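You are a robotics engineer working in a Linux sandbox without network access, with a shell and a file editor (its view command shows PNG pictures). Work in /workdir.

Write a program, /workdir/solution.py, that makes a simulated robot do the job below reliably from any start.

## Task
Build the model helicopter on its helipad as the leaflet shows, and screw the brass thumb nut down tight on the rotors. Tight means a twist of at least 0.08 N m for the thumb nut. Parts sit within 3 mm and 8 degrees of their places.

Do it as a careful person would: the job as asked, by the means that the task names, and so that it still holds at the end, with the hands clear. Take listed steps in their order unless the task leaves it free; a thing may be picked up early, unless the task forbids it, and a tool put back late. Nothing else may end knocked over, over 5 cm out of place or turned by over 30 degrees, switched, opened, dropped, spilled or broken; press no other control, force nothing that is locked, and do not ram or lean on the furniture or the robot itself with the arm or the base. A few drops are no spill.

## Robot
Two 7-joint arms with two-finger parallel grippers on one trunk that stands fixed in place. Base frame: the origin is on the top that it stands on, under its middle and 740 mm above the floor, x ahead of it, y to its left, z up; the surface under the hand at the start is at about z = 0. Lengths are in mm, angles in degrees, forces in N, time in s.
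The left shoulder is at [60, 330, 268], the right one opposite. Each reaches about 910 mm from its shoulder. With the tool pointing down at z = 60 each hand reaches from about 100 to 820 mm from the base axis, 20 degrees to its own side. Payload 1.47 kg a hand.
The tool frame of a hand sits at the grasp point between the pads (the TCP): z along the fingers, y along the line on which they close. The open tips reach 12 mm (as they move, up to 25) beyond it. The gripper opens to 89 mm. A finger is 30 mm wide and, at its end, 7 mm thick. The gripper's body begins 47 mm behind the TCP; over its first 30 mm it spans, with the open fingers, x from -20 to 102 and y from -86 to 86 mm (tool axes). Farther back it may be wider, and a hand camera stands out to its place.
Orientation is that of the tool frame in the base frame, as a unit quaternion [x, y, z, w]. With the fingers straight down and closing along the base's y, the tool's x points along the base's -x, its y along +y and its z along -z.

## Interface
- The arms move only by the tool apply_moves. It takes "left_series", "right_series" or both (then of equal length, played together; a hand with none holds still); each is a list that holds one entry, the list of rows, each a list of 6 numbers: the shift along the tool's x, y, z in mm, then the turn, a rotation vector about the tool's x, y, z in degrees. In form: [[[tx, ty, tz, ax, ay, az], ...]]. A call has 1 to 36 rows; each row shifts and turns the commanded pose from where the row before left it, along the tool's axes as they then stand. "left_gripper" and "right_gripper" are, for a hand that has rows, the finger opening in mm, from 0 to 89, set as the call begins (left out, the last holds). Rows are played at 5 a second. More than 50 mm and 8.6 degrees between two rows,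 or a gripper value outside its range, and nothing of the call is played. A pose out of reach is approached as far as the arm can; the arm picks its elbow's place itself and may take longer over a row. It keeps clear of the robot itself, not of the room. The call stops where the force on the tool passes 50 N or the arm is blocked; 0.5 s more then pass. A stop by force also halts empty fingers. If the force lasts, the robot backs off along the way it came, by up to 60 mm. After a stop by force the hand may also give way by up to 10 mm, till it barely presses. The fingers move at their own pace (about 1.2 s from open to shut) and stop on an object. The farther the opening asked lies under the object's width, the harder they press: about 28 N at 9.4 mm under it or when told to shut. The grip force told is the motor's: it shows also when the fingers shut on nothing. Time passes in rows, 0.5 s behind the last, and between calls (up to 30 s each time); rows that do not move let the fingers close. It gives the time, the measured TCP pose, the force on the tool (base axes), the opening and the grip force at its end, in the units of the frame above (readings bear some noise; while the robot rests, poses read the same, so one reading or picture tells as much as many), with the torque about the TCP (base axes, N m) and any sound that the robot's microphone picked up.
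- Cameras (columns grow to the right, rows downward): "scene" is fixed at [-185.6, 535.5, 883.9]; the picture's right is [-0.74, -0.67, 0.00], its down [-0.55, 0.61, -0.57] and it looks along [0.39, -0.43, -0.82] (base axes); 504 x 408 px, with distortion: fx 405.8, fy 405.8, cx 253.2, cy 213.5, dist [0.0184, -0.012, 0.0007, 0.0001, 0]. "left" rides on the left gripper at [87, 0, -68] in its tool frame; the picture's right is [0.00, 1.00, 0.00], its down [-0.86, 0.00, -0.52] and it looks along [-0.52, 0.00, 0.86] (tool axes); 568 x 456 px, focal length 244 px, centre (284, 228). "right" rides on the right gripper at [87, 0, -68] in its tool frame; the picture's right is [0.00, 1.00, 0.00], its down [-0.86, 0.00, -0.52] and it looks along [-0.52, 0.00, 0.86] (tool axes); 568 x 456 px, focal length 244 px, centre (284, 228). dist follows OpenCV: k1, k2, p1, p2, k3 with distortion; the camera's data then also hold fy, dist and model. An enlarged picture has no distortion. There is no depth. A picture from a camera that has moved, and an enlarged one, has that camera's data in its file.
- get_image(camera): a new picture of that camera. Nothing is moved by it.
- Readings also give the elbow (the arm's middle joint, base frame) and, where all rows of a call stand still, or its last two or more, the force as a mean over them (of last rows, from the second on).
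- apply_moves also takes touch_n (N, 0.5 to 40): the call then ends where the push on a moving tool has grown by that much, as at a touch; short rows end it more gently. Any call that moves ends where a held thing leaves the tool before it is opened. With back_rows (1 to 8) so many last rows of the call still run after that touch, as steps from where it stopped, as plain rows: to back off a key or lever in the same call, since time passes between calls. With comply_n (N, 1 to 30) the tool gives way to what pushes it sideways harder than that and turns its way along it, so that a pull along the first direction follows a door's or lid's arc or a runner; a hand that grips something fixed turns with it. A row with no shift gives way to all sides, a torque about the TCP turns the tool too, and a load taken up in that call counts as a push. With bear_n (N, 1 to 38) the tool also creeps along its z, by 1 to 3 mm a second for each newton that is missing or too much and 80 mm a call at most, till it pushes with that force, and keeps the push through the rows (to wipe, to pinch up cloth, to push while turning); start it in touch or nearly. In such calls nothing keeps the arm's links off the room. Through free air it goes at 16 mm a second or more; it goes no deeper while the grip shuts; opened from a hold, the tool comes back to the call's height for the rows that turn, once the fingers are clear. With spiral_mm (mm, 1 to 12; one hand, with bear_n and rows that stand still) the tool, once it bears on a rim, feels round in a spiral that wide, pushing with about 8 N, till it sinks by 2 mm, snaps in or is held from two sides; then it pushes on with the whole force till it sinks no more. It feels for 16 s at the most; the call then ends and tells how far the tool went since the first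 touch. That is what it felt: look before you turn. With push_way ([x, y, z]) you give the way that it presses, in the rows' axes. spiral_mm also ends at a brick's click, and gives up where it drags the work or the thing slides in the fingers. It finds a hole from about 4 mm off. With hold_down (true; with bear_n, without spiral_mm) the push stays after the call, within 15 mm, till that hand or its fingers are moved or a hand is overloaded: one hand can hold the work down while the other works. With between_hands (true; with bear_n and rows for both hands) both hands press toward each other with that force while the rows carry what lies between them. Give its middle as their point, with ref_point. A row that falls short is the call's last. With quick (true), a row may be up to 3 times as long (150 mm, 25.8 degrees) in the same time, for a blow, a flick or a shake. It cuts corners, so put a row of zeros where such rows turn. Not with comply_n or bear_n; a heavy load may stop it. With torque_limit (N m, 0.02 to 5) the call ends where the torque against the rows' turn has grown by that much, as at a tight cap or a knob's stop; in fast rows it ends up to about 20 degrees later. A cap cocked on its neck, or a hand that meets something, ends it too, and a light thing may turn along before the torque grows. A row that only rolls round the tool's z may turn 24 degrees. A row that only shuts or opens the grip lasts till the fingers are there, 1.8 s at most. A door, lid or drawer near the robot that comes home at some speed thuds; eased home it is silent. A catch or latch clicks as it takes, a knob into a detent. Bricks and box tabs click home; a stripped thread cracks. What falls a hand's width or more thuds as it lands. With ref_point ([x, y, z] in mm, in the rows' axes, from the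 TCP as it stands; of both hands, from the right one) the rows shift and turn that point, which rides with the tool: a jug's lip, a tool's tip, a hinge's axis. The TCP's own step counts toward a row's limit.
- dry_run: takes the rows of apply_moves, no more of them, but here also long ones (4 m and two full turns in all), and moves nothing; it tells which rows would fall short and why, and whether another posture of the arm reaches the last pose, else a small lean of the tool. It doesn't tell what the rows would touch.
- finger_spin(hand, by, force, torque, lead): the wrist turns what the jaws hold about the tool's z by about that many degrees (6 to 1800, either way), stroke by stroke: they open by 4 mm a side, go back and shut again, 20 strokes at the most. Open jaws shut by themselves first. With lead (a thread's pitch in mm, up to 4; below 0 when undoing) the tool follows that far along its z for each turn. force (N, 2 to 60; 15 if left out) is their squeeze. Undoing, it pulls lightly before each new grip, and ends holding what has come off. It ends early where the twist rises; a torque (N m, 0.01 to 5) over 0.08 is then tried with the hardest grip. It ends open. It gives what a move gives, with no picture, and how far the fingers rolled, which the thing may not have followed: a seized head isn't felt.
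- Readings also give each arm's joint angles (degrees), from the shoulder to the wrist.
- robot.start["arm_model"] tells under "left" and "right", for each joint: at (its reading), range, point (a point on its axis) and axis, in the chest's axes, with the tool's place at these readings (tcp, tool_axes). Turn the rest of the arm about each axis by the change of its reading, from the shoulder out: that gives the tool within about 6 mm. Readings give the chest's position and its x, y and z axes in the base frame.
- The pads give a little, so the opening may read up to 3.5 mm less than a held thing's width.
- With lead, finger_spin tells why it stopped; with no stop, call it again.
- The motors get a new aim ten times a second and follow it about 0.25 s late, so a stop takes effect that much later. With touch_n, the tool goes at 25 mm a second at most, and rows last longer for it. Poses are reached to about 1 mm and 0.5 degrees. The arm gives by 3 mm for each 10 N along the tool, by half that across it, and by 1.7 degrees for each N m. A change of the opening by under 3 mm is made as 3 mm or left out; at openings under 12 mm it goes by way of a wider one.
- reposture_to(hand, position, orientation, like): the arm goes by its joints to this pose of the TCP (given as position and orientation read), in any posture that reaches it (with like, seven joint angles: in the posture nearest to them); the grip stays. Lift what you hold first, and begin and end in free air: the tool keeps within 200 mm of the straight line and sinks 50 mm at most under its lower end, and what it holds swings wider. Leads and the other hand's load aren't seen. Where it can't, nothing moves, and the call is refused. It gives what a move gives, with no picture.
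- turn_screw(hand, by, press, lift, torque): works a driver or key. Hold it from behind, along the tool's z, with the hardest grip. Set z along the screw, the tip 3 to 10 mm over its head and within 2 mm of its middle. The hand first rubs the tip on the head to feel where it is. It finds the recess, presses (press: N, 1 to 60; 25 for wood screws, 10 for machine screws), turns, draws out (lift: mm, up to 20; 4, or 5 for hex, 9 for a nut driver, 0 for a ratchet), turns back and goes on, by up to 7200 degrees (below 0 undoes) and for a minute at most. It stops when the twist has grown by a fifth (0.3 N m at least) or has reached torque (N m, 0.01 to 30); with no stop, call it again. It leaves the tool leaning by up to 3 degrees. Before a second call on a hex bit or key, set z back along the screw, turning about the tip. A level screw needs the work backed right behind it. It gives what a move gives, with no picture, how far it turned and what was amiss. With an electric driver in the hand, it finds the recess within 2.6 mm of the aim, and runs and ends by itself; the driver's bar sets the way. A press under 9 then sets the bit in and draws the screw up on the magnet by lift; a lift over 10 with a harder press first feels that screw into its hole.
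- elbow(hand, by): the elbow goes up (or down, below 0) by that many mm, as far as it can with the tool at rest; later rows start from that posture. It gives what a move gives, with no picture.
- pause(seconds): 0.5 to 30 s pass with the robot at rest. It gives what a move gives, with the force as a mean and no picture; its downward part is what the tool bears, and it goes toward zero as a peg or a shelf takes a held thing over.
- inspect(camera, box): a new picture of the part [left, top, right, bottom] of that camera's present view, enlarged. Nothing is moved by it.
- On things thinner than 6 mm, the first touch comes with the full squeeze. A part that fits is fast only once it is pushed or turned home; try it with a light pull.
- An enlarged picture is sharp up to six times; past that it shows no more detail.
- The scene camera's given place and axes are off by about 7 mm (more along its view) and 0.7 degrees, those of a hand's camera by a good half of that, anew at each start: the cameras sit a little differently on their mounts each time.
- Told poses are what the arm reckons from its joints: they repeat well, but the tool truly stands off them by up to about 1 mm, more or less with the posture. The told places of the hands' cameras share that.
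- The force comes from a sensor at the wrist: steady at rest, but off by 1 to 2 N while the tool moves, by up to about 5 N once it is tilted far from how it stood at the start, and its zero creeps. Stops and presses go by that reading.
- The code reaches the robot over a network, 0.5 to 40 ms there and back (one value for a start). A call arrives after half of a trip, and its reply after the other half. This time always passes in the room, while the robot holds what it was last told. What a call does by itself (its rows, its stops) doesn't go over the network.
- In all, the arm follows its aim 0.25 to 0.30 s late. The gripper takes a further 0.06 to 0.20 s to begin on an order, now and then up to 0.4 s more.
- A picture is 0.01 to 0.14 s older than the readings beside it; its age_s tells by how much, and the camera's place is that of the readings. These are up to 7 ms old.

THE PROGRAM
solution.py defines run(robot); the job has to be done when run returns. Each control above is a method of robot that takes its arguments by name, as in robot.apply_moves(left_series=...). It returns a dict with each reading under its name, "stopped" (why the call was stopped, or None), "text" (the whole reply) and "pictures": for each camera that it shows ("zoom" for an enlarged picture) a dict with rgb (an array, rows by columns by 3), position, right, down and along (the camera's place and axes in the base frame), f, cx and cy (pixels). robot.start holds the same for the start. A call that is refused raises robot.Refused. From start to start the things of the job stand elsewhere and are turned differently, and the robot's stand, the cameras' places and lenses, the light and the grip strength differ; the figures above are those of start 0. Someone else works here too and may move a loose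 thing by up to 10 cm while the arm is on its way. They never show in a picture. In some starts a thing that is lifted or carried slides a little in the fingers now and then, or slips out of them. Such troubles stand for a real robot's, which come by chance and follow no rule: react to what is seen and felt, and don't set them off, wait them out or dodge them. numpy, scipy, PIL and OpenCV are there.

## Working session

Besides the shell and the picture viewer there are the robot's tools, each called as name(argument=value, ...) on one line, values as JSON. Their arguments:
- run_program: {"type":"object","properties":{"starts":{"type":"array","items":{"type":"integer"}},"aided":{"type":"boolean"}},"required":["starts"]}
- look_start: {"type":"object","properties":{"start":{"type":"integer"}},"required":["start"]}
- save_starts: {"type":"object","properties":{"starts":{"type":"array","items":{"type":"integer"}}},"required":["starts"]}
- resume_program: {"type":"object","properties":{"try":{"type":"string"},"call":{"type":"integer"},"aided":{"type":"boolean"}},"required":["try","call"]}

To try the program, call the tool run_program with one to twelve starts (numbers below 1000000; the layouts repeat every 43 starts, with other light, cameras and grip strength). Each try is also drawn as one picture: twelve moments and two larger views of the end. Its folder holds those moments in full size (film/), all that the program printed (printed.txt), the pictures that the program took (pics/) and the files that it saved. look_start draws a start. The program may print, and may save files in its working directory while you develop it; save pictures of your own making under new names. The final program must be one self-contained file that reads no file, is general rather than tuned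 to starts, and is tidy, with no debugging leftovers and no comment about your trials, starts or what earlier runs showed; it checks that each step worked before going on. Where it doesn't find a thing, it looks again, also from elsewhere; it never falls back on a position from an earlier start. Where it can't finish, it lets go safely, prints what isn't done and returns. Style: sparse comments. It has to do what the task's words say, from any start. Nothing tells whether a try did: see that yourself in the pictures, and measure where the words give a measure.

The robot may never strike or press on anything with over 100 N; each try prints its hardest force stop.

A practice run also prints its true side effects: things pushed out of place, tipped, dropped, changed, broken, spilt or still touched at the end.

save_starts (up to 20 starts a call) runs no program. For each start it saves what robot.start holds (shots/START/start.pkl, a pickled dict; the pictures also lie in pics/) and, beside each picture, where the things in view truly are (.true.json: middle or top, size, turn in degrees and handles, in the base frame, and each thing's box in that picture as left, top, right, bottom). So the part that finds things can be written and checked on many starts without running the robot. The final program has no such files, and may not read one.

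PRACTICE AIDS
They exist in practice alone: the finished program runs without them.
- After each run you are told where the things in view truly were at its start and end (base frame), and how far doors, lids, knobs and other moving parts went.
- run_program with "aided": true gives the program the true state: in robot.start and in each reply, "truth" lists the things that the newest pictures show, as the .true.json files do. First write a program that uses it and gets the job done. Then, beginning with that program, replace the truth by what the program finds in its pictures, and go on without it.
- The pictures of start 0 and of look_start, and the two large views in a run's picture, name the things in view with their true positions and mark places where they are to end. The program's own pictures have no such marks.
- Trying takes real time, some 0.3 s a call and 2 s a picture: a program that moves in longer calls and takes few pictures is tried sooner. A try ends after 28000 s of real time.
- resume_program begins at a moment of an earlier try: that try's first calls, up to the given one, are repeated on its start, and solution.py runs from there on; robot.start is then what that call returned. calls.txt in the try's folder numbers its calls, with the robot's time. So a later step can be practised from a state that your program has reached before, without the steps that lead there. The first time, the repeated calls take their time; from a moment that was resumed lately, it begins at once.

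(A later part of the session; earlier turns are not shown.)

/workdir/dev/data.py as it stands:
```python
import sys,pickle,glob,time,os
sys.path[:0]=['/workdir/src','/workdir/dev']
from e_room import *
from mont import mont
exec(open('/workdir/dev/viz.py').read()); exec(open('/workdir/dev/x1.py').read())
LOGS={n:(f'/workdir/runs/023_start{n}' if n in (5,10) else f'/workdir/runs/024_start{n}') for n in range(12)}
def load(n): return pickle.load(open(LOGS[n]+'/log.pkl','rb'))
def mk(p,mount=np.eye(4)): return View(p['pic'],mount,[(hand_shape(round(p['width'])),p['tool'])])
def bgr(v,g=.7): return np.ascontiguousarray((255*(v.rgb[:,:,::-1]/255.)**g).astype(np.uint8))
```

```bash
cd /workdir && cat src/e_room.py src/f_find.py
```

```text
from d_arm import *


def ball_gap(a, b):
    return (np.linalg.norm(a[:, None, :3] - b[:, :3], axis=2) - a[:, None, 3] - b[:, 3]).min()


def sighting(point, distance, yaw, lean, aside=0):
    """A tool pose from which the camera has the point in the field that the hand leaves free."""
    R = rot(Z, yaw) @ rot(Y, lean) @ DOWN
    return pose(point - R @ (rot(X, aside) @ rot(Y, -15) @ Z * distance + CAMERA[:3, 3]), R)


class Room:
    """What stands where, and how the arms get about without meeting it."""

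    def __init__(self, robot):
        readings = dict(robot.start)
        self.arms = [Arm(robot, side, readings) for side in ("left", "right")]
        self.things, self.plinths = {}, [(PLINTH, pose(arm.base * (1, 1, 0))) for arm in self.arms]
        self.wall = max(510, np.max(self.arms[0].balls(self.arms[0].joints) @ (0, 1, 0, 1)) + 10)
        self.floor = 122

    def other(self, arm):
        return self.arms[arm is self.arms[0]]

    def standing(self, *without):
        return [thing for name, thing in self.things.items() if name not in without]

    def obstacles(self, *without):
        return [TABLE, TRUNK] + self.plinths + self.standing(*without)

    def arm_gaps(self, arm, q, idle):
        """The room to spare between the arm and the idle arm, itself, the wall and the things."""
        own, other = arm.balls(q), self.other(arm).balls(idle)
        things = min(np.min(shape.distance(apply(inv(T), own[9:21, :3])) - own[9:21, 3])
                     for shape, T in [TABLE, TRUNK] + self.standing())
        return np.array([min(ball_gap(own[9:], other[3:]), ball_gap(own[9:21], other[:3])),
                         min(ball_gap(own[15:], own[3:9]), ball_gap(own[15:21], own[:3])),
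                         ball_gap(own[11:15], own[23:]), self.wall - np.max(own[3:, 1] + own[3:, 3]), things])

    def posture(self, arm, T, near=None):
        """A clear posture for a tool pose, or None; with near, one that follows on from those joint angles."""
        options = arm.postures(T) if near is None else (arm.solve(T, near, held) for held in (2, None))
        idle = self.other(arm).rest
        return next((q for q in options if q is not None and self.arm_gaps(arm, q, idle).min() > 15), None)

    def hand_gap(self, T, opening, load, enough=30):
        """The room to spare round a hand and its load on their way through the air."""
        bodies = [(hand_shape(round(opening)), T)] + ([(load[0], T @ load[1])] if load else [])
        return min(min(gap(shape, P, self.obstacles(), enough), apply(P, shape.points)[:, 2].min() - self.floor + 18)
                   for shape, P in bodies)

    def spare(self, arm, q):
        return np.r_[self.arm_gaps(arm, q, self.other(arm).joints), self.hand_gap(arm.forward(q)[0], arm.width, arm.load)]

    def travel(self, arm, q, goal=None):
        """Takes the arm to a posture by the most direct way that is clear."""
        def lifted(joints, by):
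            T = shifted(arm.forward(joints)[0], Z * by)
            return arm.solve(T, joints)

        def tightest(legs):
            for a, b in zip(legs, legs[1:]):
                for share in np.linspace(0, 1, int(np.abs(b - a).max() / 6) + 3)[1:]:
                    yield self.spare(arm, a + (b - a) * share)

        start = arm.joints
        needed = np.min([(12, 10, 10, 8, 12, 18), self.spare(arm, start) - 4, self.spare(arm, q) - 4], 0)
        middle = np.r_[(start[0] + q[0]) / 2, -25, 0, 105, 0, 100, (start[6] + q[6]) / 2]
        ways = [[]]
        for by in (70, 160):
            up, down = lifted(start, by), lifted(q, by)
            ways += [[down], [up], [up, down]]
        ways += [[middle], [up, middle], [middle, down], [up, middle, down], [arm.rest], [up, arm.rest, down]]
        for way in ways:
            if all(via is not None for via in way) and all(np.all(r >= needed) for r in tightest([start, *way, q])):
                for via in way:
                    arm.swing(via)
                arm.swing(q, goal)
                return
        raise Trouble(f"no clear way for the {arm.side} arm")

    def retire(self, arm):
        if np.abs(arm.joints - arm.rest)[[1, 3]].max() > 8:
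            self.travel(arm, arm.rest)

    def go(self, arm, T, q):
        self.retire(self.other(arm))
        self.travel(arm, q, T)

    def in_sight(self, arm, q, pts, without):
        """The share of the points that no arm or thing hides from the camera."""
        eye = apply(arm.forward(q)[0], CAMERA[:3, 3])
        balls = np.vstack([arm.balls(q)[:18], self.other(arm).balls(self.other(arm).rest)])
        t = np.clip((balls[:, :3] - eye) @ (pts - eye).T / np.sum((pts - eye) ** 2, 1), 0, 1)
        hidden = (np.linalg.norm(eye + t[..., None] * (pts - eye) - balls[:, None, :3], axis=2) < balls[:, 3:]).any(0)
        for shape, T in self.standing("board", *without):
            hidden |= shape.hides(apply(inv(T), pts), apply(inv(T), eye))
        return 1 - hidden.mean()

    def observe(self, pts, name=None, earlier=(), arms=None, leans=(15, 0, -12, 35), yaws=range(0, 360, 45)):
        """A view of some points, taken from a direction well apart from those of the earlier views."""
        middle = (pts.min(0) + pts.max(0)) / 2
        distance = np.clip(2 * np.linalg.norm(pts - middle, axis=1).max(), 225, 330)
        options = []
        for arm, yaw, lean, aside in itertools.product(arms or self.arms, yaws, leans, (0, -22, 22)):
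            T = sighting(middle, distance, yaw, lean, aside)
            apart = min([angle(apply(T, CAMERA[:3, 3]) - middle, view.eye - middle) for view in earlier] + [38])
            way = np.linalg.norm(T[:3, 3] - arm.tool[:3, 3]) + np.linalg.norm(rotvec(arm.tool.T @ T))
            options.append((way + 25 * (38 - apart) + 2 * abs(aside) + 2 * abs(lean - 8), len(options), arm, T))
        found = []
        for cost, index, arm, T in sorted(options):
            if found and cost > min(found)[0] or len(found) > 15:
                break
            q = self.posture(arm, T) if self.hand_gap(T, arm.width, arm.load) > 20 else None
            if q is not None:
                cost += 300 * (q[5] < 0) + 1500 * (1 - self.in_sight(arm, q, pts[::len(pts) // 40 + 1], [name]))
                found.append((cost + 0.5 * np.abs(q - arm.joints).max(), index, arm, T, q))
        for _, _, arm, T, q in sorted(found):
            try:
                self.go(arm, T, q)
                return arm.look(pts, 25)
            except Trouble:
                continue
        raise Trouble("no place to look from")
from e_room import *

# A colour is a stretch in (log red/green, log blue/green), its width, and a range of log brightness.
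COLOURS = {"green": ((-0.56, -0.12), (-0.3, -0.25), 0.08, 2.8, 6), "blue": ((-0.75, 0.45), (-0.3, 0.28), 0.12, 2, 6),
           "slate": ((-0.2, 0.04), (0.06, -0.06), 0.08, 3, 6), "grey": ((-0.2, 0.06), (0.05, -0.03), 0.08, 3.7, 5.4),
           "dark": ((-0.14, -0.03), (0.05, 0), 0.09, 1, 4.4), "white": ((-0.08, 0), (0.08, -0.1), 0.07, 4.6, 6),
           "steel": ((-0.3, 0.12), (0.04, -0.04), 0.09, 3.7, 6), "red": ((0.55, -0.1), (1.4, -0.25), 0.14, 2, 6),
           "orange": ((0.62, -0.6), (0.9, -1.15), 0.12, 3.2, 6), "wood": ((0.12, -0.2), (0.25, -0.5), 0.1, 3.6, 6),
           "yellow": ((0.12, -0.72), (0.25, -1.6), 0.12, 4, 6), "brass": ((-0.12, -0.62), (0.2, -1.6), 0.22, 2.6, 6)}

# Each thing's telling colour, the middle and the radius of that patch.
PATCHES = {"leaflet": ("white", (0, 0, 0), 200), "helipad": ("slate", (0, 0, 18), 110), "gear": ("dark", (0, 0, 10), 28),
           "cabin": ("grey", (0, 0, 28), 45), "boom": ("orange", (-27, 0, 12), 22), "canopy": ("blue", (-3, 0, 14), 16),
           "fin": ("red", (1, 0, 14), 14), "cowl": ("white", (0, 0, 12), 20), "rotor": ("yellow", (96, 0, 9), 8),
           "spacer": ("steel", (0, 0, 8), 7), "nut": ("brass", (0, 0, 9), 11)}
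ROUND = ("spacer", "nut")
# Turned over about a line at this height, these parts look the same or nearly so.
TURNOVER = {"cowl": 8, "spacer": 6, "rotor": 9.5, "nut": 8.5}


def likeness(rgb, colour):
    a, b, width, darkest, brightest = COLOURS[colour]
    log = np.log(rgb + np.float32(6))
    chroma, along = log[..., ::2] - log[..., 1:2] - np.float32(a), np.subtract(b, a, dtype=np.float32)
    off = chroma - np.clip(chroma @ along / (along @ along), 0, 1)[..., None] * along
    beyond = log.mean(-1) - np.clip(log.mean(-1), darkest, brightest)
    return np.exp(-0.5 * (off[..., 0] ** 2 + off[..., 1] ** 2) / width ** 2 - 12 * beyond ** 2)


def coloured(view, shape, T, others=()):
    """How well the colours in the view agree with a shape's, or None if it is out of sight."""
    pts, normals, colours = shape.skin
    facing = np.sum(unit(apply(inv(T), view.eye) - pts) * normals, 1)
    k = np.flatnonzero((facing > 0.1) & view.clear(apply(T, pts), [(shape, T), *others]))
    if len(k) < 8:
        return None
    rgb = sample(view.image, view.project(apply(T, pts[k]))[None])[0]
    return sum(likeness(rgb, c) @ (facing[k] * (colours[k] == c)) for c in set(colours[k])) / facing[k].sum()


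def attitudes(kind, tilts):
    """Rotations from upright by these tilts, in all directions that make a difference."""
    for tilt in tilts:
        for way in (0,) if kind in ROUND or tilt % 180 == 0 else range(0, 360, 45 if tilt <= 45 else 90):
            if kind != "rotor" or way % 180 == 0:
                yield rot(rot(Z, way) @ X, tilt)


class Scan:
    """Coarse maps of the edges and colours in a view, over which the outline of one kind of thing is slid."""

    def __init__(self, view, kind):
        self.view, self.kind, self.shape = view, kind, SHAPES[kind]
        self.cell = float(np.clip(self.shape.radius / 25, 1.2, 4))
        size = np.round(view.size * min(1, view.mm_per_pixel(view.on_level(view.size / 2, 8)) / self.cell)).astype(int)
        self.zoom = size / view.size
        image = cv2.resize(view.image, size, interpolation=cv2.INTER_AREA)
        gx, gy = (cv2.Sobel(np.log(image + 20), cv2.CV_32F, *d, scale=1 / 8) for d in ((1, 0), (0, 1)))
        total = np.sum(gx ** 2 + gy ** 2, 2) + 1e-9
        self.edge = np.clip(np.sqrt(total) / 0.2 - 0.15, 0, 1)
        self.colours = sorted(set(self.shape.skin[2]))
        maps = [self.edge * (np.sum((gx * np.cos(a) + gy * np.sin(a)) ** 2, 2) / total) ** 3
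                for a in np.arange(8) * np.pi / 8]
        maps = [0.5 * (m + cv2.dilate(m, np.ones((3, 3)))) for m in maps] + [likeness(image, c) for c in self.colours]
        self.patch = likeness(image, PATCHES[kind][0])
        self.reach = int((7 + 0.45 * PATCHES[kind][2]) / self.cell)
        self.windows = np.lib.stride_tricks.sliding_window_view(
            np.pad(np.float32(maps), [(0, 0)] + [(2 * self.reach + 1,) * 2] * 2), (2 * self.reach + 1,) * 2, (1, 2))

    def cells(self, pts):
        return (self.view.project(pts) + 0.5) * self.zoom - 0.5

    def seeds(self, allowed, known, count):
        """Pixels where the thing's colour gathers, apart from the known things, with the strength of each."""
        pixels = (np.moveaxis(np.indices(self.edge.shape)[::-1], 0, -1) + 0.5) / self.zoom - 0.5
        free = allowed(self.view.on_level(pixels, 8)).astype(np.float32)
        for shape, T in self.view.blockers + list(known):
            for solid in shape.solids:
                pts = apply(T, solid.points)
                if self.view.mm_per_pixel(pts).min() * self.view.f > 10:
                    outline = cv2.convexHull(np.round(self.cells(pts)).astype(np.int32))
                    cv2.fillConvexPoly(free, outline, 0.3 if solid.colour == "slate" else 0)
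                    cv2.polylines(free, [outline], True, 0, 3)
        radius = PATCHES[self.kind][2] / self.cell
        patch, edge = (cv2.GaussianBlur(m * free, (0, 0), r * radius) for m, r in ((self.patch, 0.5), (self.edge, 0.7)))
        evidence = patch * np.minimum(edge, 1.5 / radius)
        for _ in range(count):
            y, x = np.unravel_index(evidence.argmax(), evidence.shape)
            if evidence[y, x] > 0.02 / radius:
                yield evidence[y, x], pixels[y, x]
            cv2.circle(evidence, (int(x), int(y)), int(max(1.3 * radius, 1.5 * self.reach)), 0, -1)

    def slide(self, T):
        """The best score of the outline at a pose when shifted a little across the picture, and that pose."""
        shape, eye = self.shape, apply(inv(T), self.view.eye)
        k, outline = shape.seen_edges(eye, 160)
        u = self.cells(apply(T, shape.at[k]))
        along = self.cells(apply(T, shape.at[k] + shape.tangent[k])) - u
        channel = np.round(np.arctan2(-along[:, 0], along[:, 1]) * 8 / np.pi).astype(int) % 8
        weight = np.linalg.norm(along, axis=1) * np.where(outline | (shape.bright[k] != 0), 1, 0.4)
        pts, normals, colours = (column[::2] for column in shape.skin)
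        facing = np.sum(unit(eye - pts) * normals, 1)
        front = facing > 0.1
        u = np.clip(np.round(np.vstack([u, self.cells(apply(T, pts[front]))])).astype(int) + self.reach + 1,
                    0, np.array(self.windows.shape[2:0:-1]) - 1)
        channel = np.r_[channel, 8 + np.searchsorted(self.colours, colours[front])]
        weight = np.r_[weight / weight.sum(), 0.4 * facing[front] / facing[front].sum()].astype(np.float32)
        score = np.tensordot(weight, self.windows[channel, u[:, 1], u[:, 0]], 1)
        shift = (np.array(np.unravel_index(score.argmax(), score.shape))[::-1] - self.reach) / self.zoom
        middle = apply(T, shape.middle)
        return score.max(), shifted(T, self.view.on_level(self.view.project(middle) + shift, middle[2]) - middle)

    def guesses(self, pixel, ground, tilts, count):
        """The likeliest poses of the thing, lying on a level with its patch near the pixel."""
        shape, found = self.shape, []
        for R in attitudes(self.kind, tilts):
            turns = 1 if self.kind in ROUND and abs(R[2, 2]) > 0.99 else int(1.8 * shape.radius / self.cell) + 4
            lift, patch = ground - (shape.points @ R[2]).min(), R @ PATCHES[self.kind][1]
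            for turn in (rot(Z, 360 * i / turns) for i in range(turns)):
                found.append(self.slide(pose(self.view.on_level(pixel, lift + patch[2]) - turn @ patch, turn @ R)))
        best = []
        for _, T in sorted(found, key=lambda pair: -pair[0]):
            if len(best) < count and all(differ(self.kind, T, other) > 25 for other in best):
                best.append(T)
        return best


def likenesses(kind):
    """The turns about a part's upright axis that leave it looking the same."""
    step = 15 if kind in ROUND else 180 if kind in ("gear", "rotor") else 360
    return [pose(R=rot(Z, yaw)) for yaw in range(0, 360, step)]


def differ(kind, A, B):
    """The angle between two attitudes of a part, as far as it shows."""
    if kind in ROUND:
        return angle(A[:3, 2], B[:3, 2])
    return min(np.linalg.norm(rotvec(inv(A) @ B @ S)) for S in likenesses(kind))


def judged(shape, fit, views, others=(), bonus=0):
    """The fit with its merit: mostly the share of edges met, partly the colours."""
    tints = [t for t in (coloured(view, shape, fit.pose, others) for view in views) if t is not None]
    fit.tint = np.mean(tints) if tints else 0
    fit.merit = fit.support + 0.3 * fit.tint + bonus
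    return fit


def ranked(fits):
    return sorted(fits, key=lambda fit: -fit.merit)


def locked(shape, guess, views, off, **options):
    """The best of several fits that start a little to each side, so that lines side by side aren't mixed up."""
    fits = [Fit(shape, shifted(guess, off * way), views, (1.6 * off, off, 2, 1.5), **options)
            for way in (0 * X, X + Y, X - Y, Y - X, -X - Y)]
    return max(fits, key=lambda fit: fit.support)


def kind_of(name):
    return name.split()[-1]


class Bench(Room):
    """Finds the things on the table and keeps track of them."""

    def __init__(self, robot):
        super().__init__(robot)
        self.panoramas, self.leads, self.play = [], {}, 3
        self.last = {}  #DEV

    def ground(self, pts, inset=0):
        """The height of the table, the board or the helipad under some points."""
        height = np.zeros(np.shape(pts)[:-1])
        for name, count in ("board", 3), ("helipad", 1):
            if name in self.things:
                shape, T = self.things[name]
                local = apply(inv(T), pts)
                for solid in shape.solids[:count]:
                    low, high = solid.points.min(0), solid.points.max(0)
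                    within = np.all(((local > low + inset) & (local < high - inset))[..., :2], -1)
                    height = np.where(within, pts[..., 2] + (high[2] - local[..., 2]) / T[2, 2], height)
        return height

    def clearance(self, shape, T, inset=0):
        pts = apply(T, shape.probes)
        return np.min(pts[:, 2] - self.ground(pts, inset))

    def on_table(self, pts):
        x, y = pts[..., 0], pts[..., 1]
        return (x > 0) & (x < 750) & (y < self.wall - 4) & (y > self.things["board"][1][1, 3] - 590)

    def resting(self, shape, fit, views, known):
        """The fit made anew with the thing lying on the ground, and flat on it if the views allow that."""
        T, loose = fit.pose, 0.02 if len(views) == 1 or self.play > 1 else 1.0
        middle = apply(T, shape.middle)
        ray = middle - min(views, key=lambda view: -view.clear(apply(T, shape.probes)).sum()).eye
        upright = swing(T[:3, 2], Z)
        flat = pose(middle - upright @ middle, upright) @ T
        options = [(T, (3, 3, 0.3 + loose, 5, 5, 5), 0)] + [(flat, (3, 3, 0.05, 0.05, 0.05, 5), 0.05)] * int(T[2, 2] > 0.85)
        fits = []
        for guess, spread, bonus in options:
            guess = shifted(guess, -ray / ray[2] * np.clip(self.clearance(shape, guess, 2), -14, 14))
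            refit = Fit(shape, guess, views, (3, 2, 1.5, 1.2), spread, others=known, play=self.play + 0.3)
            fits.append(judged(shape, refit, views, known, bonus))
        best = max(fits, key=lambda refit: refit.merit)
        return best if best.merit > fit.merit - 0.15 else judged(shape, fit, views, known, -0.15)

    def spot(self, name, views, allowed, toppled, seeds=3, guesses=()):
        """Fits of a thing at the likely places in some views, the best first."""
        kind, shape = kind_of(name), SHAPES[kind_of(name)]
        known, guesses = self.standing(name, "board") + self.plinths, list(guesses)
        scans = [Scan(view, kind) for view in views]
        places = [(*seed, scan) for scan in scans for seed in scan.seeds(allowed, known, seeds)]
        for strength, pixel, scan in places:
            if strength > 0.1 * max(place[0] for place in places):
                ground = 8 if kind == "helipad" else float(self.ground(scan.view.on_level(pixel, 12)))
                guesses += scan.guesses(pixel, ground, (0,), 2)
                guesses += scan.guesses(pixel, ground, (25, 50, 90, 180), 5) if toppled else []

        def fitted(poses, reaches):
            return [judged(shape, Fit(shape, T, views, reaches, (10, 10, 4, 8, 8, 10), others=known, play=self.play),
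                           views, known) for T in poses]

        fits = ranked(fitted(guesses, (8, 5, 3, 2, 1.5, 1.2)))[:6]
        if toppled and kind in TURNOVER:
            fits += fitted([fit.pose @ pose((0, 0, 2 * TURNOVER[kind]), rot(X, 180)) for fit in fits[:3]], (3, 2, 1.2))
            fits = [fit for fit in fits if kind in ("rotor", "nut") or fit.pose[2, 2] > -0.2]
        return fits if kind == "helipad" else ranked(self.resting(shape, fit, views, known) for fit in fits)

    def find_parts(self, names):
        """Finds loose parts in the panoramas: first those that plainly stand upright, then the rest."""
        for name in names:
            self.things.pop(name, None)
        for toppled, needed in (False, 0.88), (True, 0.6):
            for name in sorted(names, key=lambda name: -SHAPES[kind_of(name)].radius):
                if name not in self.things:
                    fits = self.spot(name, self.panoramas, self.on_table, toppled, 3 + toppled)
                    self.leads[name] = [fit.pose for fit in fits if fit.merit > 0.55]
                    self.last[name] = fits  #DEV
                    if fits and fits[0].merit > needed:
                        self.things[name] = SHAPES[kind_of(name)], fits[0].pose

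    def measure(self, name, views, guess):
        """The best fit of a part near a guess in close views, or None."""
        shape = SHAPES[kind_of(name)]
        middle = apply(guess, shape.middle)

        def near(pts):
            return np.linalg.norm((pts - middle)[..., :2], axis=-1) < shape.radius + 25

        fits = self.spot(name, views, near, False, 1, [guess])
        if not (fits and fits[0].merit > 0.95 and fits[0].pose[2, 2] > 0.9999):
            fits = self.spot(name, views, near, True, 2, [guess])
        self.last[name] = fits  #DEV
        return fits[0] if fits and fits[0].merit > 0.7 else None

    def find_room(self):
        """Finds the board, the wall and the leaflet in the panoramas."""
        seen = {}
        for view, colour in itertools.product(self.panoramas, ("green", "blue")):
            mask = cv2.morphologyEx(np.uint8(likeness(view.image[::4, ::4], colour) > 0.1), cv2.MORPH_OPEN, np.ones((5, 5)))
            _, labels, stats, _ = cv2.connectedComponentsWithStats(mask)
            for label in np.flatnonzero(stats[1:, cv2.CC_STAT_AREA] > 900) + 1:
                pts = view.on_level(np.argwhere(labels == label)[:, ::-1] * 4, 8 if colour == "green" else 0)
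                if colour == "blue" and np.median(pts[:, 1]) > 450 or colour == "green" and pts[:, 1].max() > -400:
                    seen.setdefault(colour, []).append(pts)
        if "green" not in seen:
            raise Trouble("the board isn't in sight")
        middle, size, yaw = cv2.minAreaRect(np.float32(np.vstack(seen["green"])[:, :2]))
        guess = pose((*middle, 0), rot(Z, (yaw + 45) % 90 - 45))
        flat = (20, 20, 0.01, 0.01, 0.01, 5)
        board = locked(SHAPES["board"], guess, self.panoramas, 6, spread=flat, play=self.play).pose
        self.things["board"] = SHAPES["board"], board
        self.wall = np.percentile(np.vstack(seen["blue"])[:, 1], 0.3) - 5 if "blue" in seen else board[1, 3] + 580
        fits = [Fit(SHAPES["leaflet"], board @ pose((175, y, 0), rot(Z, yaw)), self.panoramas, (25, 15, 8, 4, 2), flat,
                    play=self.play) for y in range(-75, 76, 25) for yaw in (-5, 0, 5)]
        self.things["leaflet"] = SHAPES["leaflet"], max(fits, key=lambda fit: fit.support).pose
        return max(f.support for f in fits)  #DEV

    def calibrate(self, arm, views):
        """Works out how the arm's camera truly sits from views of the helipad."""
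        shape, T = self.things["helipad"]
        singles = [locked(shape, Fit(shape, T, [view], (14, 9, 6), (10, 10, 3, 2, 2, 2)).pose, [view], 2.5,
                          spread=(10, 10, 6, 2, 2, 2)) for view in views]
        matches = [fit.edges[0] for fit in singles if fit.support > 0.5]
        views = [edges.view for edges in matches]
        if len(views) < 3:
            raise Trouble(f"the {arm.side} camera shows too little of the helipad")
        first = Fit(shape, T, views, (30, 10, 4, 2), calibrate=True, matches=matches)
        final = Fit(shape, first.pose, views, (1.5, 1.2, 1), calibrate=True)
        arm.mount = arm.mount @ first.mount @ final.mount
        self.things["helipad"] = shape, final.pose
        return final  #DEV
```

```bash
cd /workdir && cat src/g_plan.py; cat tmp/plan1.py; cat tmp/find2.py
```

```text
from f_find import *

# In the leaflet's order: each part's support, its seat on that, and how far the pins or the mast reach into it.
STEPS = {"gear": ("helipad", (50, 0, 18), 24), "cabin": ("helipad", (53, 0, 33), 9), "boom": ("cabin", (-102, 0, 24), 9),
         "canopy": ("cabin", (47, 0, 16), 9), "cowl": ("cabin", (-7, 0, 42), 68), "fin": ("boom", (-54.5, 0, 15), 9),
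         "rotor": ("cabin", (-3, 0, 58), 52), "spacer": ("cabin", (-3, 0, 72), 38),
         "second rotor": ("cabin", (-3, 0, 84), 26), "nut": ("cabin", (-3, 0, 104.4), 5.6)}

# A grip closes along an axis on a patch that is given by its middle and half sizes.
Grip = collections.namedtuple("Grip", "axis middle half width cost")
GRIPS = {"gear": [Grip(X, (0, 0, 11), (0, 9, 4), 54, 0), Grip(Y, (0, 0, 3.5), (12, 0, 1), 56, 20)],
         "cabin": [Grip(Y, (18, 0, 31), (10, 0, 9), 44, 0), Grip(Y, (-24, 0, 31), (10, 0, 9), 44, 5),
                   Grip(X, (-3, 0, 38), (0, 12, 3), 64, 40)],
         "boom": [Grip(Y, (46, 0, 8), (10, 0, 5), 22, 0), Grip(Y, (10, 0, 8), (12, 0, 5), 21, 15)],
         "canopy": [Grip(Y, (0, 0, 7), (12, 0, 4), 41.5, 0), Grip(X, (0, 0, 7), (0, 8, 4), 34, 0)],
         "fin": [Grip(Y, (3, 0, 7), (11, 0, 4), 14, 0), Grip(rot(Y, -10.3) @ X, (2, 0, 10), (0, 3, 7), 29.7, 25)],
         "cowl": [Grip(Y, (0, 0, 10), (12, 0, 5), 34, 0), Grip(X, (0, 0, 10), (0, 9, 5), 52, 8)],
         "rotor": [Grip(Y, (0, 0, 8), (0, 0, 5), 22, 0), Grip(Z, (0, 0, 7), (7, 7, 0), 14, 10),
                   Grip(Z, (31, 0, 9.5), (10, 5, 0), 3, 30), Grip(Z, (-31, 0, 9.5), (10, 5, 0), 3, 30)],
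         "spacer": [Grip(rot(Z, a) @ Y, (0, 0, 7), (0, 0, 4), 16, 0) for a in range(0, 180, 15)],
         "nut": [Grip(rot(Z, a) @ Y, (0, 0, 8.5), (0, 0, 3.5), 25.5, 0) for a in range(0, 180, 15)]}

# Which way up a part can rest, and from what tilt it falls into that rest when let go.
RESTS = {"gear": [(Z, 30)], "cabin": [(Z, 25)], "boom": [(Z, 15)], "canopy": [(Z, 25), (X, 15)], "fin": [(Z, 22)],
         "cowl": [(Z, 35), (Y, 12), (-Y, 12)], "rotor": [(Z, 46), (Y, 28), (-Y, 28)], "spacer": [(Z, 32)],
         "nut": [(Z, 15), (X, 8), (Y, 8), (-X, 8), (-Y, 8)]}

# pick is the tool's pose in the room, tool its pose on the part once the jaws are shut.
Hold = collections.namedtuple("Hold", "cost grip pick tool")
Plan = collections.namedtuple("Plan", "cost arm hold opening goal")


def by_pose(method):
    """Remembers a planner's answers for poses that are much the same."""
    def remembered(self, key, T, *more):
        entry = method, key, *np.round(T[:3, :3] * 40).flat, *np.round(T[:3, 3] / 15)
        if entry not in self.memory:
            self.memory[entry] = method(self, key, T, *more)
        return self.memory[entry]
    return remembered


class Planner(Bench):
    """Chooses the arm and the hold for a part, and where to set it down if it can't go straight on."""

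    def seat(self, name):
        support, place, _ = STEPS[name]
        return self.things[support][1] @ pose(place)

    def hindrances(self, name):
        return self.standing(name, "board") + self.plinths + [TRUNK]

    def holds(self, name, for_seat):
        """The ways in which the jaws can close on the part as it lies with their tips clear of the ground."""
        T, found = self.things[name][1], []
        tips = np.array([(side, 0, depth) for side in (0, -4, 4, -8, 8, -11, 11) for depth in np.arange(-3, 12, 0.75)])
        for grip in GRIPS[kind_of(name)]:
            patch = np.unique(list(itertools.product(*np.linspace(-1, 1, 5) * np.array(grip.half)[:, None])), axis=0)
            corners = tips[:, None] + [(x, y * (grip.width / 2 + t), 0) for x in range(-15, 16, 5) for y in (-1, 1)
                                       for t in (0, 7)]
            down = X if grip.axis[2] > 0.9 else unit(grip.axis * grip.axis[2] - Z)
            for y, turn, roll in itertools.product((grip.axis, -grip.axis), range(0, 360, 10), (0, -12, 12)):
                z = rot(y, turn) @ down
                if (T[:3, :3] @ z)[2] > -0.5 or for_seat and z[2] > -0.8:
                    continue
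                R = np.c_[np.cross(y, z), y, z]
                taken = T[:3, :3] @ R @ rot(X, roll)
                world = apply(T, grip.middle) + corners @ taken.T
                fits = np.min(world[..., 2] - self.ground(world, -2), 1) > 1.3
                if for_seat:
                    fits &= np.min(grip.middle[2] + corners @ R[2], 1) > 1.5
                across = (patch @ R)[None] - tips[:, None]
                cover = np.mean((np.abs(across[..., 0]) < 13) & (across[..., 2] < -0.4), 1)
                cost = grip.cost + 60 * (1 - cover) + np.abs(tips[:, 0]) + 0.3 * tips[:, 2] + 3 * abs(roll)
                cost += 0.012 * angle(taken[:, 2], -Z) ** 2 + 0.35 * angle(taken[:, 1] * (1, 1, 0), taken[:, 1])
                cost += 0.5 * angle(z, -Z) * for_seat
                cost[~fits | (cover < 0.35)] = np.inf
                cheapest = cost.reshape(7, -1).argmin(1) + np.arange(7) * len(tips) // 7
                for k in {*cheapest, *(cheapest - 4)[cheapest % 20 >= 4], *(cheapest - 10)[cheapest % 20 >= 10]}:
                    if np.isfinite(cost[k]):
                        tcp = tips[k] - Z * fingertip(grip.width)
                        found.append(Hold(cost[k], grip, pose(apply(T, grip.middle) + taken @ tcp, taken),
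                                          pose(grip.middle + R @ tcp, R)))
        return sorted(found, key=lambda hold: hold.cost)

    def hover(self, T, way, least, load=None):
        """The pose back along a way from T at which the hand is high enough to travel."""
        lowest = apply(T, hand_shape(20).points)[:, 2].min()
        if load:
            lowest = min(lowest, apply(T @ load[1], load[0].points)[:, 2].min())
        return shifted(T, way * least + Z * max(0, self.floor + 4 - lowest - way[2] * least))

    @by_pose
    def effort(self, arm, T, top):
        """How awkward it is for an arm to come down from the top pose to T; infinite if it can't."""
        q = self.posture(arm, T)
        if q is None or self.posture(arm, top, q) is None:
            return np.inf
        leeway = np.minimum(q - arm.range[:, 0], arm.range[:, 1] - q)
        spare = self.arm_gaps(arm, q, self.other(arm).rest).min()
        far = np.linalg.norm((T[:3, 3] - arm.base)[:2])
        return 30 * (q[5] < 0) + np.sum(np.maximum(0, 22 - leeway)) + 0.6 * max(0, 40 - spare) + abs(far - 380) / 30

    def opening_for(self, name, hold):
        """The cost of the tightness round a part, and how wide to open for it."""
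        part, others, width = [self.things[name]], self.hindrances(name), round(hold.grip.width)
        ground = [TABLE, self.things["board"]]
        for more in (16, 10, 6):
            hand, body = hand_shape(width + more), hand_shape(width + more, False)
            spare = gap(hand, hold.pick, others, 12)
            if spare < 1.5 or gap(body, hold.pick, part + ground, 4) < 3.5:
                continue
            for back in (0, 12, 30, 60):
                T = hold.pick @ pose(-Z * back)
                spare = min(spare, gap(hand, T, others, 12) if back else gap(hand_shape(width), T, others, 12))
                if spare < 1.5 or gap(hand, T, part + ground, 2) < 1:
                    break
            else:
                if spare > 6 or more == 6:
                    return 3 * (12 - spare) + 1.5 * (16 - more), width + more
        return np.inf, None

    def seating_gap(self, name, T, width):
        """The cost of the tightness round the hand when it sets a part on its seat; infinite if it doesn't fit."""
        others = self.obstacles(name)
        spare = gap(hand_shape(round(width) + 9, False), T, others, 12)
        if spare < 3.5 or min(gap(hand_shape(round(width) + more), T, others, 2) for more in (0, 9)) < 0.8:
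            return np.inf
        return 1.5 * (12 - spare)

    def seating(self, name, arm, hold):
        """The cheapest of the seat's equal poses for this arm and hold, with its cost."""
        seat, options = self.seat(name), [(np.inf, 0, None)]
        for S in likenesses(kind_of(name)):
            T = seat @ S @ hold.tool
            cost = self.effort(arm, T, shifted(T, seat[:3, 2] * (STEPS[name][2] + 60)))
            if name == "nut" and np.isfinite(cost):
                cost += sum(min(40, self.effort(arm, R, R)) for R in (T @ pose(R=rot(Z, by)) for by in (-60, 60))) / 2
            options.append((cost, len(options), S))
        best = np.inf, None
        for cost, _, S in sorted(options):
            if cost < best[0]:
                cost += self.seating_gap(name, seat @ S @ hold.tool, hold.grip.width)
                best = min(best, (cost, S), key=lambda option: option[0])
        return best

    def free_spots(self, name, count=4):
        """Open places on the board, in easy reach."""
        B, shape = self.things["board"][1], self.things[name][0]
        spots = apply(B, [(x, y, 8) for x in range(-90, 101, 20) for y in range(-330, 331, 20)])
        room = np.min([s.distance(apply(inv(T), spots + 8 * Z)) for s, T in self.standing(name, "board")], 0)
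        room = np.minimum(room, np.linalg.norm(spots - apply(B, (95, 257, 8)), axis=1) - 35)
        merit = np.minimum(room, 90 + shape.radius / 3) - 0.12 * np.abs(spots[:, 1]) - 0.2 * np.abs(spots[:, 0] - 350)
        for _ in range(count):
            spot = spots[merit.argmax()]
            merit[np.linalg.norm(spots - spot, axis=1) < 90] = -np.inf
            yield spot

    def releases(self, name, tool, width, up):
        """Attitudes, with costs and heights, in which to let a held part go so that it comes to rest more upright."""
        shape, hands = self.things[name][0], np.vstack([hand_shape(round(width) + more).points for more in (0, 10)])
        for rest, leeway in RESTS[kind_of(name)]:
            if rest[2] < 1 and angle(up, Z) < 120:
                continue
            for tilt in np.linspace(0, leeway, 4):
                axis = np.cross(rest, -tool[:3, 2])
                if np.linalg.norm(axis) < 0.1 and tilt:
                    break
                R = swing(rot(unit(axis), tilt) @ rest, Z)
                lean, rests_at = angle(R @ tool[:3, 2], -Z), -np.min(shape.points @ R[2])
                drop = max(0, 1.5 - np.min(apply(tool, hands) @ R[2]) - rests_at)
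                if lean < 76 and drop < 5:
                    yield 0.008 * lean ** 2 + 0.4 * tilt + 5 * drop + 100 * (rest[2] < 1), pose(Z * (rests_at + drop), R)

    def setting_down(self, name, arm, tool, width, up):
        """The cheapest pose on the board in which this arm can let the part go, with its cost."""
        shape, others, best = self.things[name][0], self.hindrances(name), (np.inf, None)
        for cost, P in sorted(self.releases(name, tool, width, up), key=lambda option: option[0])[:2]:
            ahead = (P @ tool)[:3, 0] + 2 * (P @ tool)[:3, 2]
            P = pose(R=rot(Z, -np.degrees(np.arctan2(ahead[1], ahead[0])))) @ P
            for (rank, spot), yaw in itertools.product(enumerate(self.spots), range(0, 360, 30)):
                goal = pose(spot, rot(Z, yaw)) @ P
                T = goal @ tool
                total = cost + 4 * rank
                if total < best[0]:
                    total += self.effort(arm, T, self.hover(T, -T[:3, 2], 30))
                if total < best[0] and self.clearance(shape, goal, -15) > -0.5 and gap(shape, goal, others, 30) > 25:
                    spare = min(gap(hand_shape(round(width) + 10), T @ pose(-Z * back), others, 20) for back in (0, 30))
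                    if spare > 10 and total + 20 - spare < best[0]:
                        best = total + 20 - spare, goal
        return best

    def plan(self, name, for_seat, banned=()):
        """The best way to take a part to its seat, or else to a free place; None if there is none."""
        self.memory, self.spots = {}, list(self.free_spots(name))
        up, holds = self.things[name][1][2, :3], self.holds(name, for_seat)
        ahead = [0 if for_seat else min([c for c, _ in self.releases(name, h.tool, h.grip.width, up)] + [np.inf])
                 for h in holds]
        best, complete = Plan(np.inf, *[None] * 4), 0
        for least, hold in sorted(zip(ahead, holds), key=lambda pair: pair[0] + pair[1].cost):
            if least + hold.cost + 8 >= best.cost or complete > 40:
                break
            top = self.hover(hold.pick, -hold.pick[:3, 2], 50)
            efforts = {arm: self.effort(arm, hold.pick, top) for arm in self.arms if arm not in banned}
            if least + hold.cost + min(efforts.values()) >= best.cost:
                continue
            tightness, opening = self.opening_for(name, hold)
            for arm, effort in efforts.items():
                cost = hold.cost + tightness + effort
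                if least + cost < best.cost:
                    more, goal = (self.seating(name, arm, hold) if for_seat else
                                  self.setting_down(name, arm, hold.tool, hold.grip.width, up))
                    complete += goal is not None
                    if cost + more < best.cost:
                        best = Plan(cost + more, arm, hold, opening, goal)
        return best if best.arm else None
import sys; sys.path.insert(0,'/workdir/dev')
from data import *
from g_plan import *
import fake
np.set_printoptions(precision=1,suppress=True,linewidth=200)
def state(n):
    M,th,w=pickle.load(open(f'tmp/st{n}.pkl','rb')); pl=Planner(fake.Rb(n)); pl.wall=w
    pl.things={k:(SHAPES[kind_of(k)],T) for k,T in th.items()}; return pl
def desc(pl,name,p,seat):
    h=p.hold; T=(pl.seat(name)@p.goal if seat else p.goal)@h.tool; tip=h.tool[:3,:3].T@(apply(h.tool,[0,0,fingertip(h.grip.width)])-h.grip.middle)
    q=pl.posture(p.arm,h.pick); q2=pl.posture(p.arm,T)
    return f"{p.arm.side[0]} c{p.cost:.0f}/{h.cost:.0f} w{h.grip.width:.0f}+{p.opening-round(h.grip.width)} lean {angle(h.pick[:3,2],-Z):.0f}>{angle(T[:3,2],-Z):.0f} s{tip[0]:.0f} d{tip[2]:.1f} {'F' if q is not None and q[5]<0 else ''}>{'F' if q2 is not None and q2[5]<0 else ''}"+('' if seat else f" tilt {angle(p.goal[:3,2],Z):.0f} drop {pl.clearance(pl.things[name][0],p.goal):.1f} at {p.goal[:2,3]}")
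if __name__=='__main__':
  for n in map(int,sys.argv[1:]):
    pl=state(n); print('--',n); quiet=[]
    for name in STEPS:
        t=time.time(); p=pl.plan(name,True); s=f'{name[-6:]:6s} '+(desc(pl,name,p,True) if p else 'none')+' t%.1f'%(time.time()-t)
        if not p or p.cost>110:
            t=time.time(); p2=pl.plan(name,False); s+=' | '+(desc(pl,name,p2,False) if p2 else 'NONE')+' t%.1f'%(time.time()-t)
        if not p or p.cost>50 or n==1: print(s)
        pl.things[name]=pl.things[name][0],pl.seat(name)
        if name=='cabin': pl.floor=62
import sys; sys.path.insert(0,'/workdir/dev')
from data import *
from f_find import *
import fake
np.set_printoptions(precision=2,suppress=True,linewidth=200)
N2={k.replace('rotor2','second rotor'):v for k,v in NAMES.items()}
def setup(n,say=print):
    L=load(n); Tr=L['truth']; be=Bench(fake.Rb(n)); be.panoramas=[mk(p) for p in L['pano']]
    t0=time.time(); be.find_room(); f=be.spot('helipad',be.panoramas,be.on_table,False)[0]; be.things['helipad']=SHAPES['helipad'],f.pose
    say('--',n,'pad %.2f'%f.merit,end=' ')
    for a in be.arms:
        f=be.calibrate(a,[mk(p) for p in L['cal'] if p['side']==a.side]); say(np.array(f.supports),f.pose[:3,3],end=' ')
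    be.panoramas=[mk(p,a.mount) for p,a in zip(L['pano'],be.arms)]; be.play=.7
    s=be.find_room(); b=Tr['helicopter project board']; t=Tr['helicopter leaflet']; B=be.things['board'][1]; F=be.things['leaflet'][1]
    say('\n   board',B[:2,3]-b['centre'][:2],'leaflet %.2f'%s,apply(F,[96.5,0,0])[:2]-t['centre'][:2],'%.1f'%(rotvec(F)[2]-t['yaw']-90),'wall %.0f'%(be.wall-B[1,3]),'t %.1f'%(time.time()-t0))
    return L,Tr,be
def show(name,f,fits,Tr,t0,dd=2.5,da=4):
    kind=kind_of(name); sh=SHAPES[kind]
    def near(f): return min([x for m,x in Tr.items() if m.rstrip('2')==NAMES[kind]],key=lambda x:np.linalg.norm(apply(f.pose,sh.middle)-x['centre']))
    x=near(f); d=apply(f.pose,sh.middle)-x['centre']; wrong=[r for r in fits if np.linalg.norm(apply(r.pose,sh.middle)-near(r)['centre'])>25]; riv=[r for r in fits if differ(kind,r.pose,f.pose)>15 and r not in wrong]
    yaw=(np.degrees(np.arctan2(f.pose[1,0],f.pose[0,0]))-x['yaw']+180)%360-180
    if kind in('gear','rotor'): yaw=(yaw+90)%180-90
    if kind in ROUND: yaw=0
    bad=np.linalg.norm(d)>dd or abs(angle(f.pose[:3,2],Z)-x['tilt'])>da or abs(yaw)>da or f.merit<.88 or (wrong and wrong[0].merit>f.merit-.15) or (riv and riv[0].merit>f.merit-.08)
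    if bad or '-v' in sys.argv: print(f'{name[-7:]:7s} m {f.merit:.2f} s {f.support:.2f} c {f.tint:.2f} d {np.round(d,1)} tilt {angle(f.pose[:3,2],Z):.0f}/{x["tilt"]} yaw {yaw:.0f}', 'wrong %.2f'%wrong[0].merit if wrong else '','rival %.2f'%riv[0].merit if riv else '','t %.1f'%(time.time()-t0))
ALL=('cabin','gear','boom','rotor','second rotor','cowl','canopy','fin','nut','spacer')
if __name__=='__main__':
  for n in [int(a) for a in sys.argv[1:] if a[0]!='-']:
    L,Tr,be=setup(n,lambda *a,**k:0); t0=time.time(); be.find_parts(ALL); print('--',n,'t %.0f'%(time.time()-t0))
    for name in ALL:
        if name not in be.things: print(name,'none'); continue
        show(name,be.last[name][0],be.last[name],Tr,time.time(),6,8)
    pickle.dump(([a.mount for a in be.arms],{k:v[1] for k,v in be.things.items()},be.wall),open(f'tmp/st{n}.pkl','wb'))
    print('  close'); be.play=.4
    for name in ALL:
        if name not in be.things: continue
        t0=time.time(); k=kind_of(name); T=be.things[name][1]
        if k=='rotor': k=min(('rotor','rotor2'),key=lambda m:np.linalg.norm(Tr[m]['centre']-T[:3,3]))
        vs=[mk(p,be.arms[p['side']=='right'].mount) for p in L['close'][k]]
        f=be.measure(name,vs,T); show(name,be.last[name][0],be.last[name],Tr,t0,2,2.5)
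```

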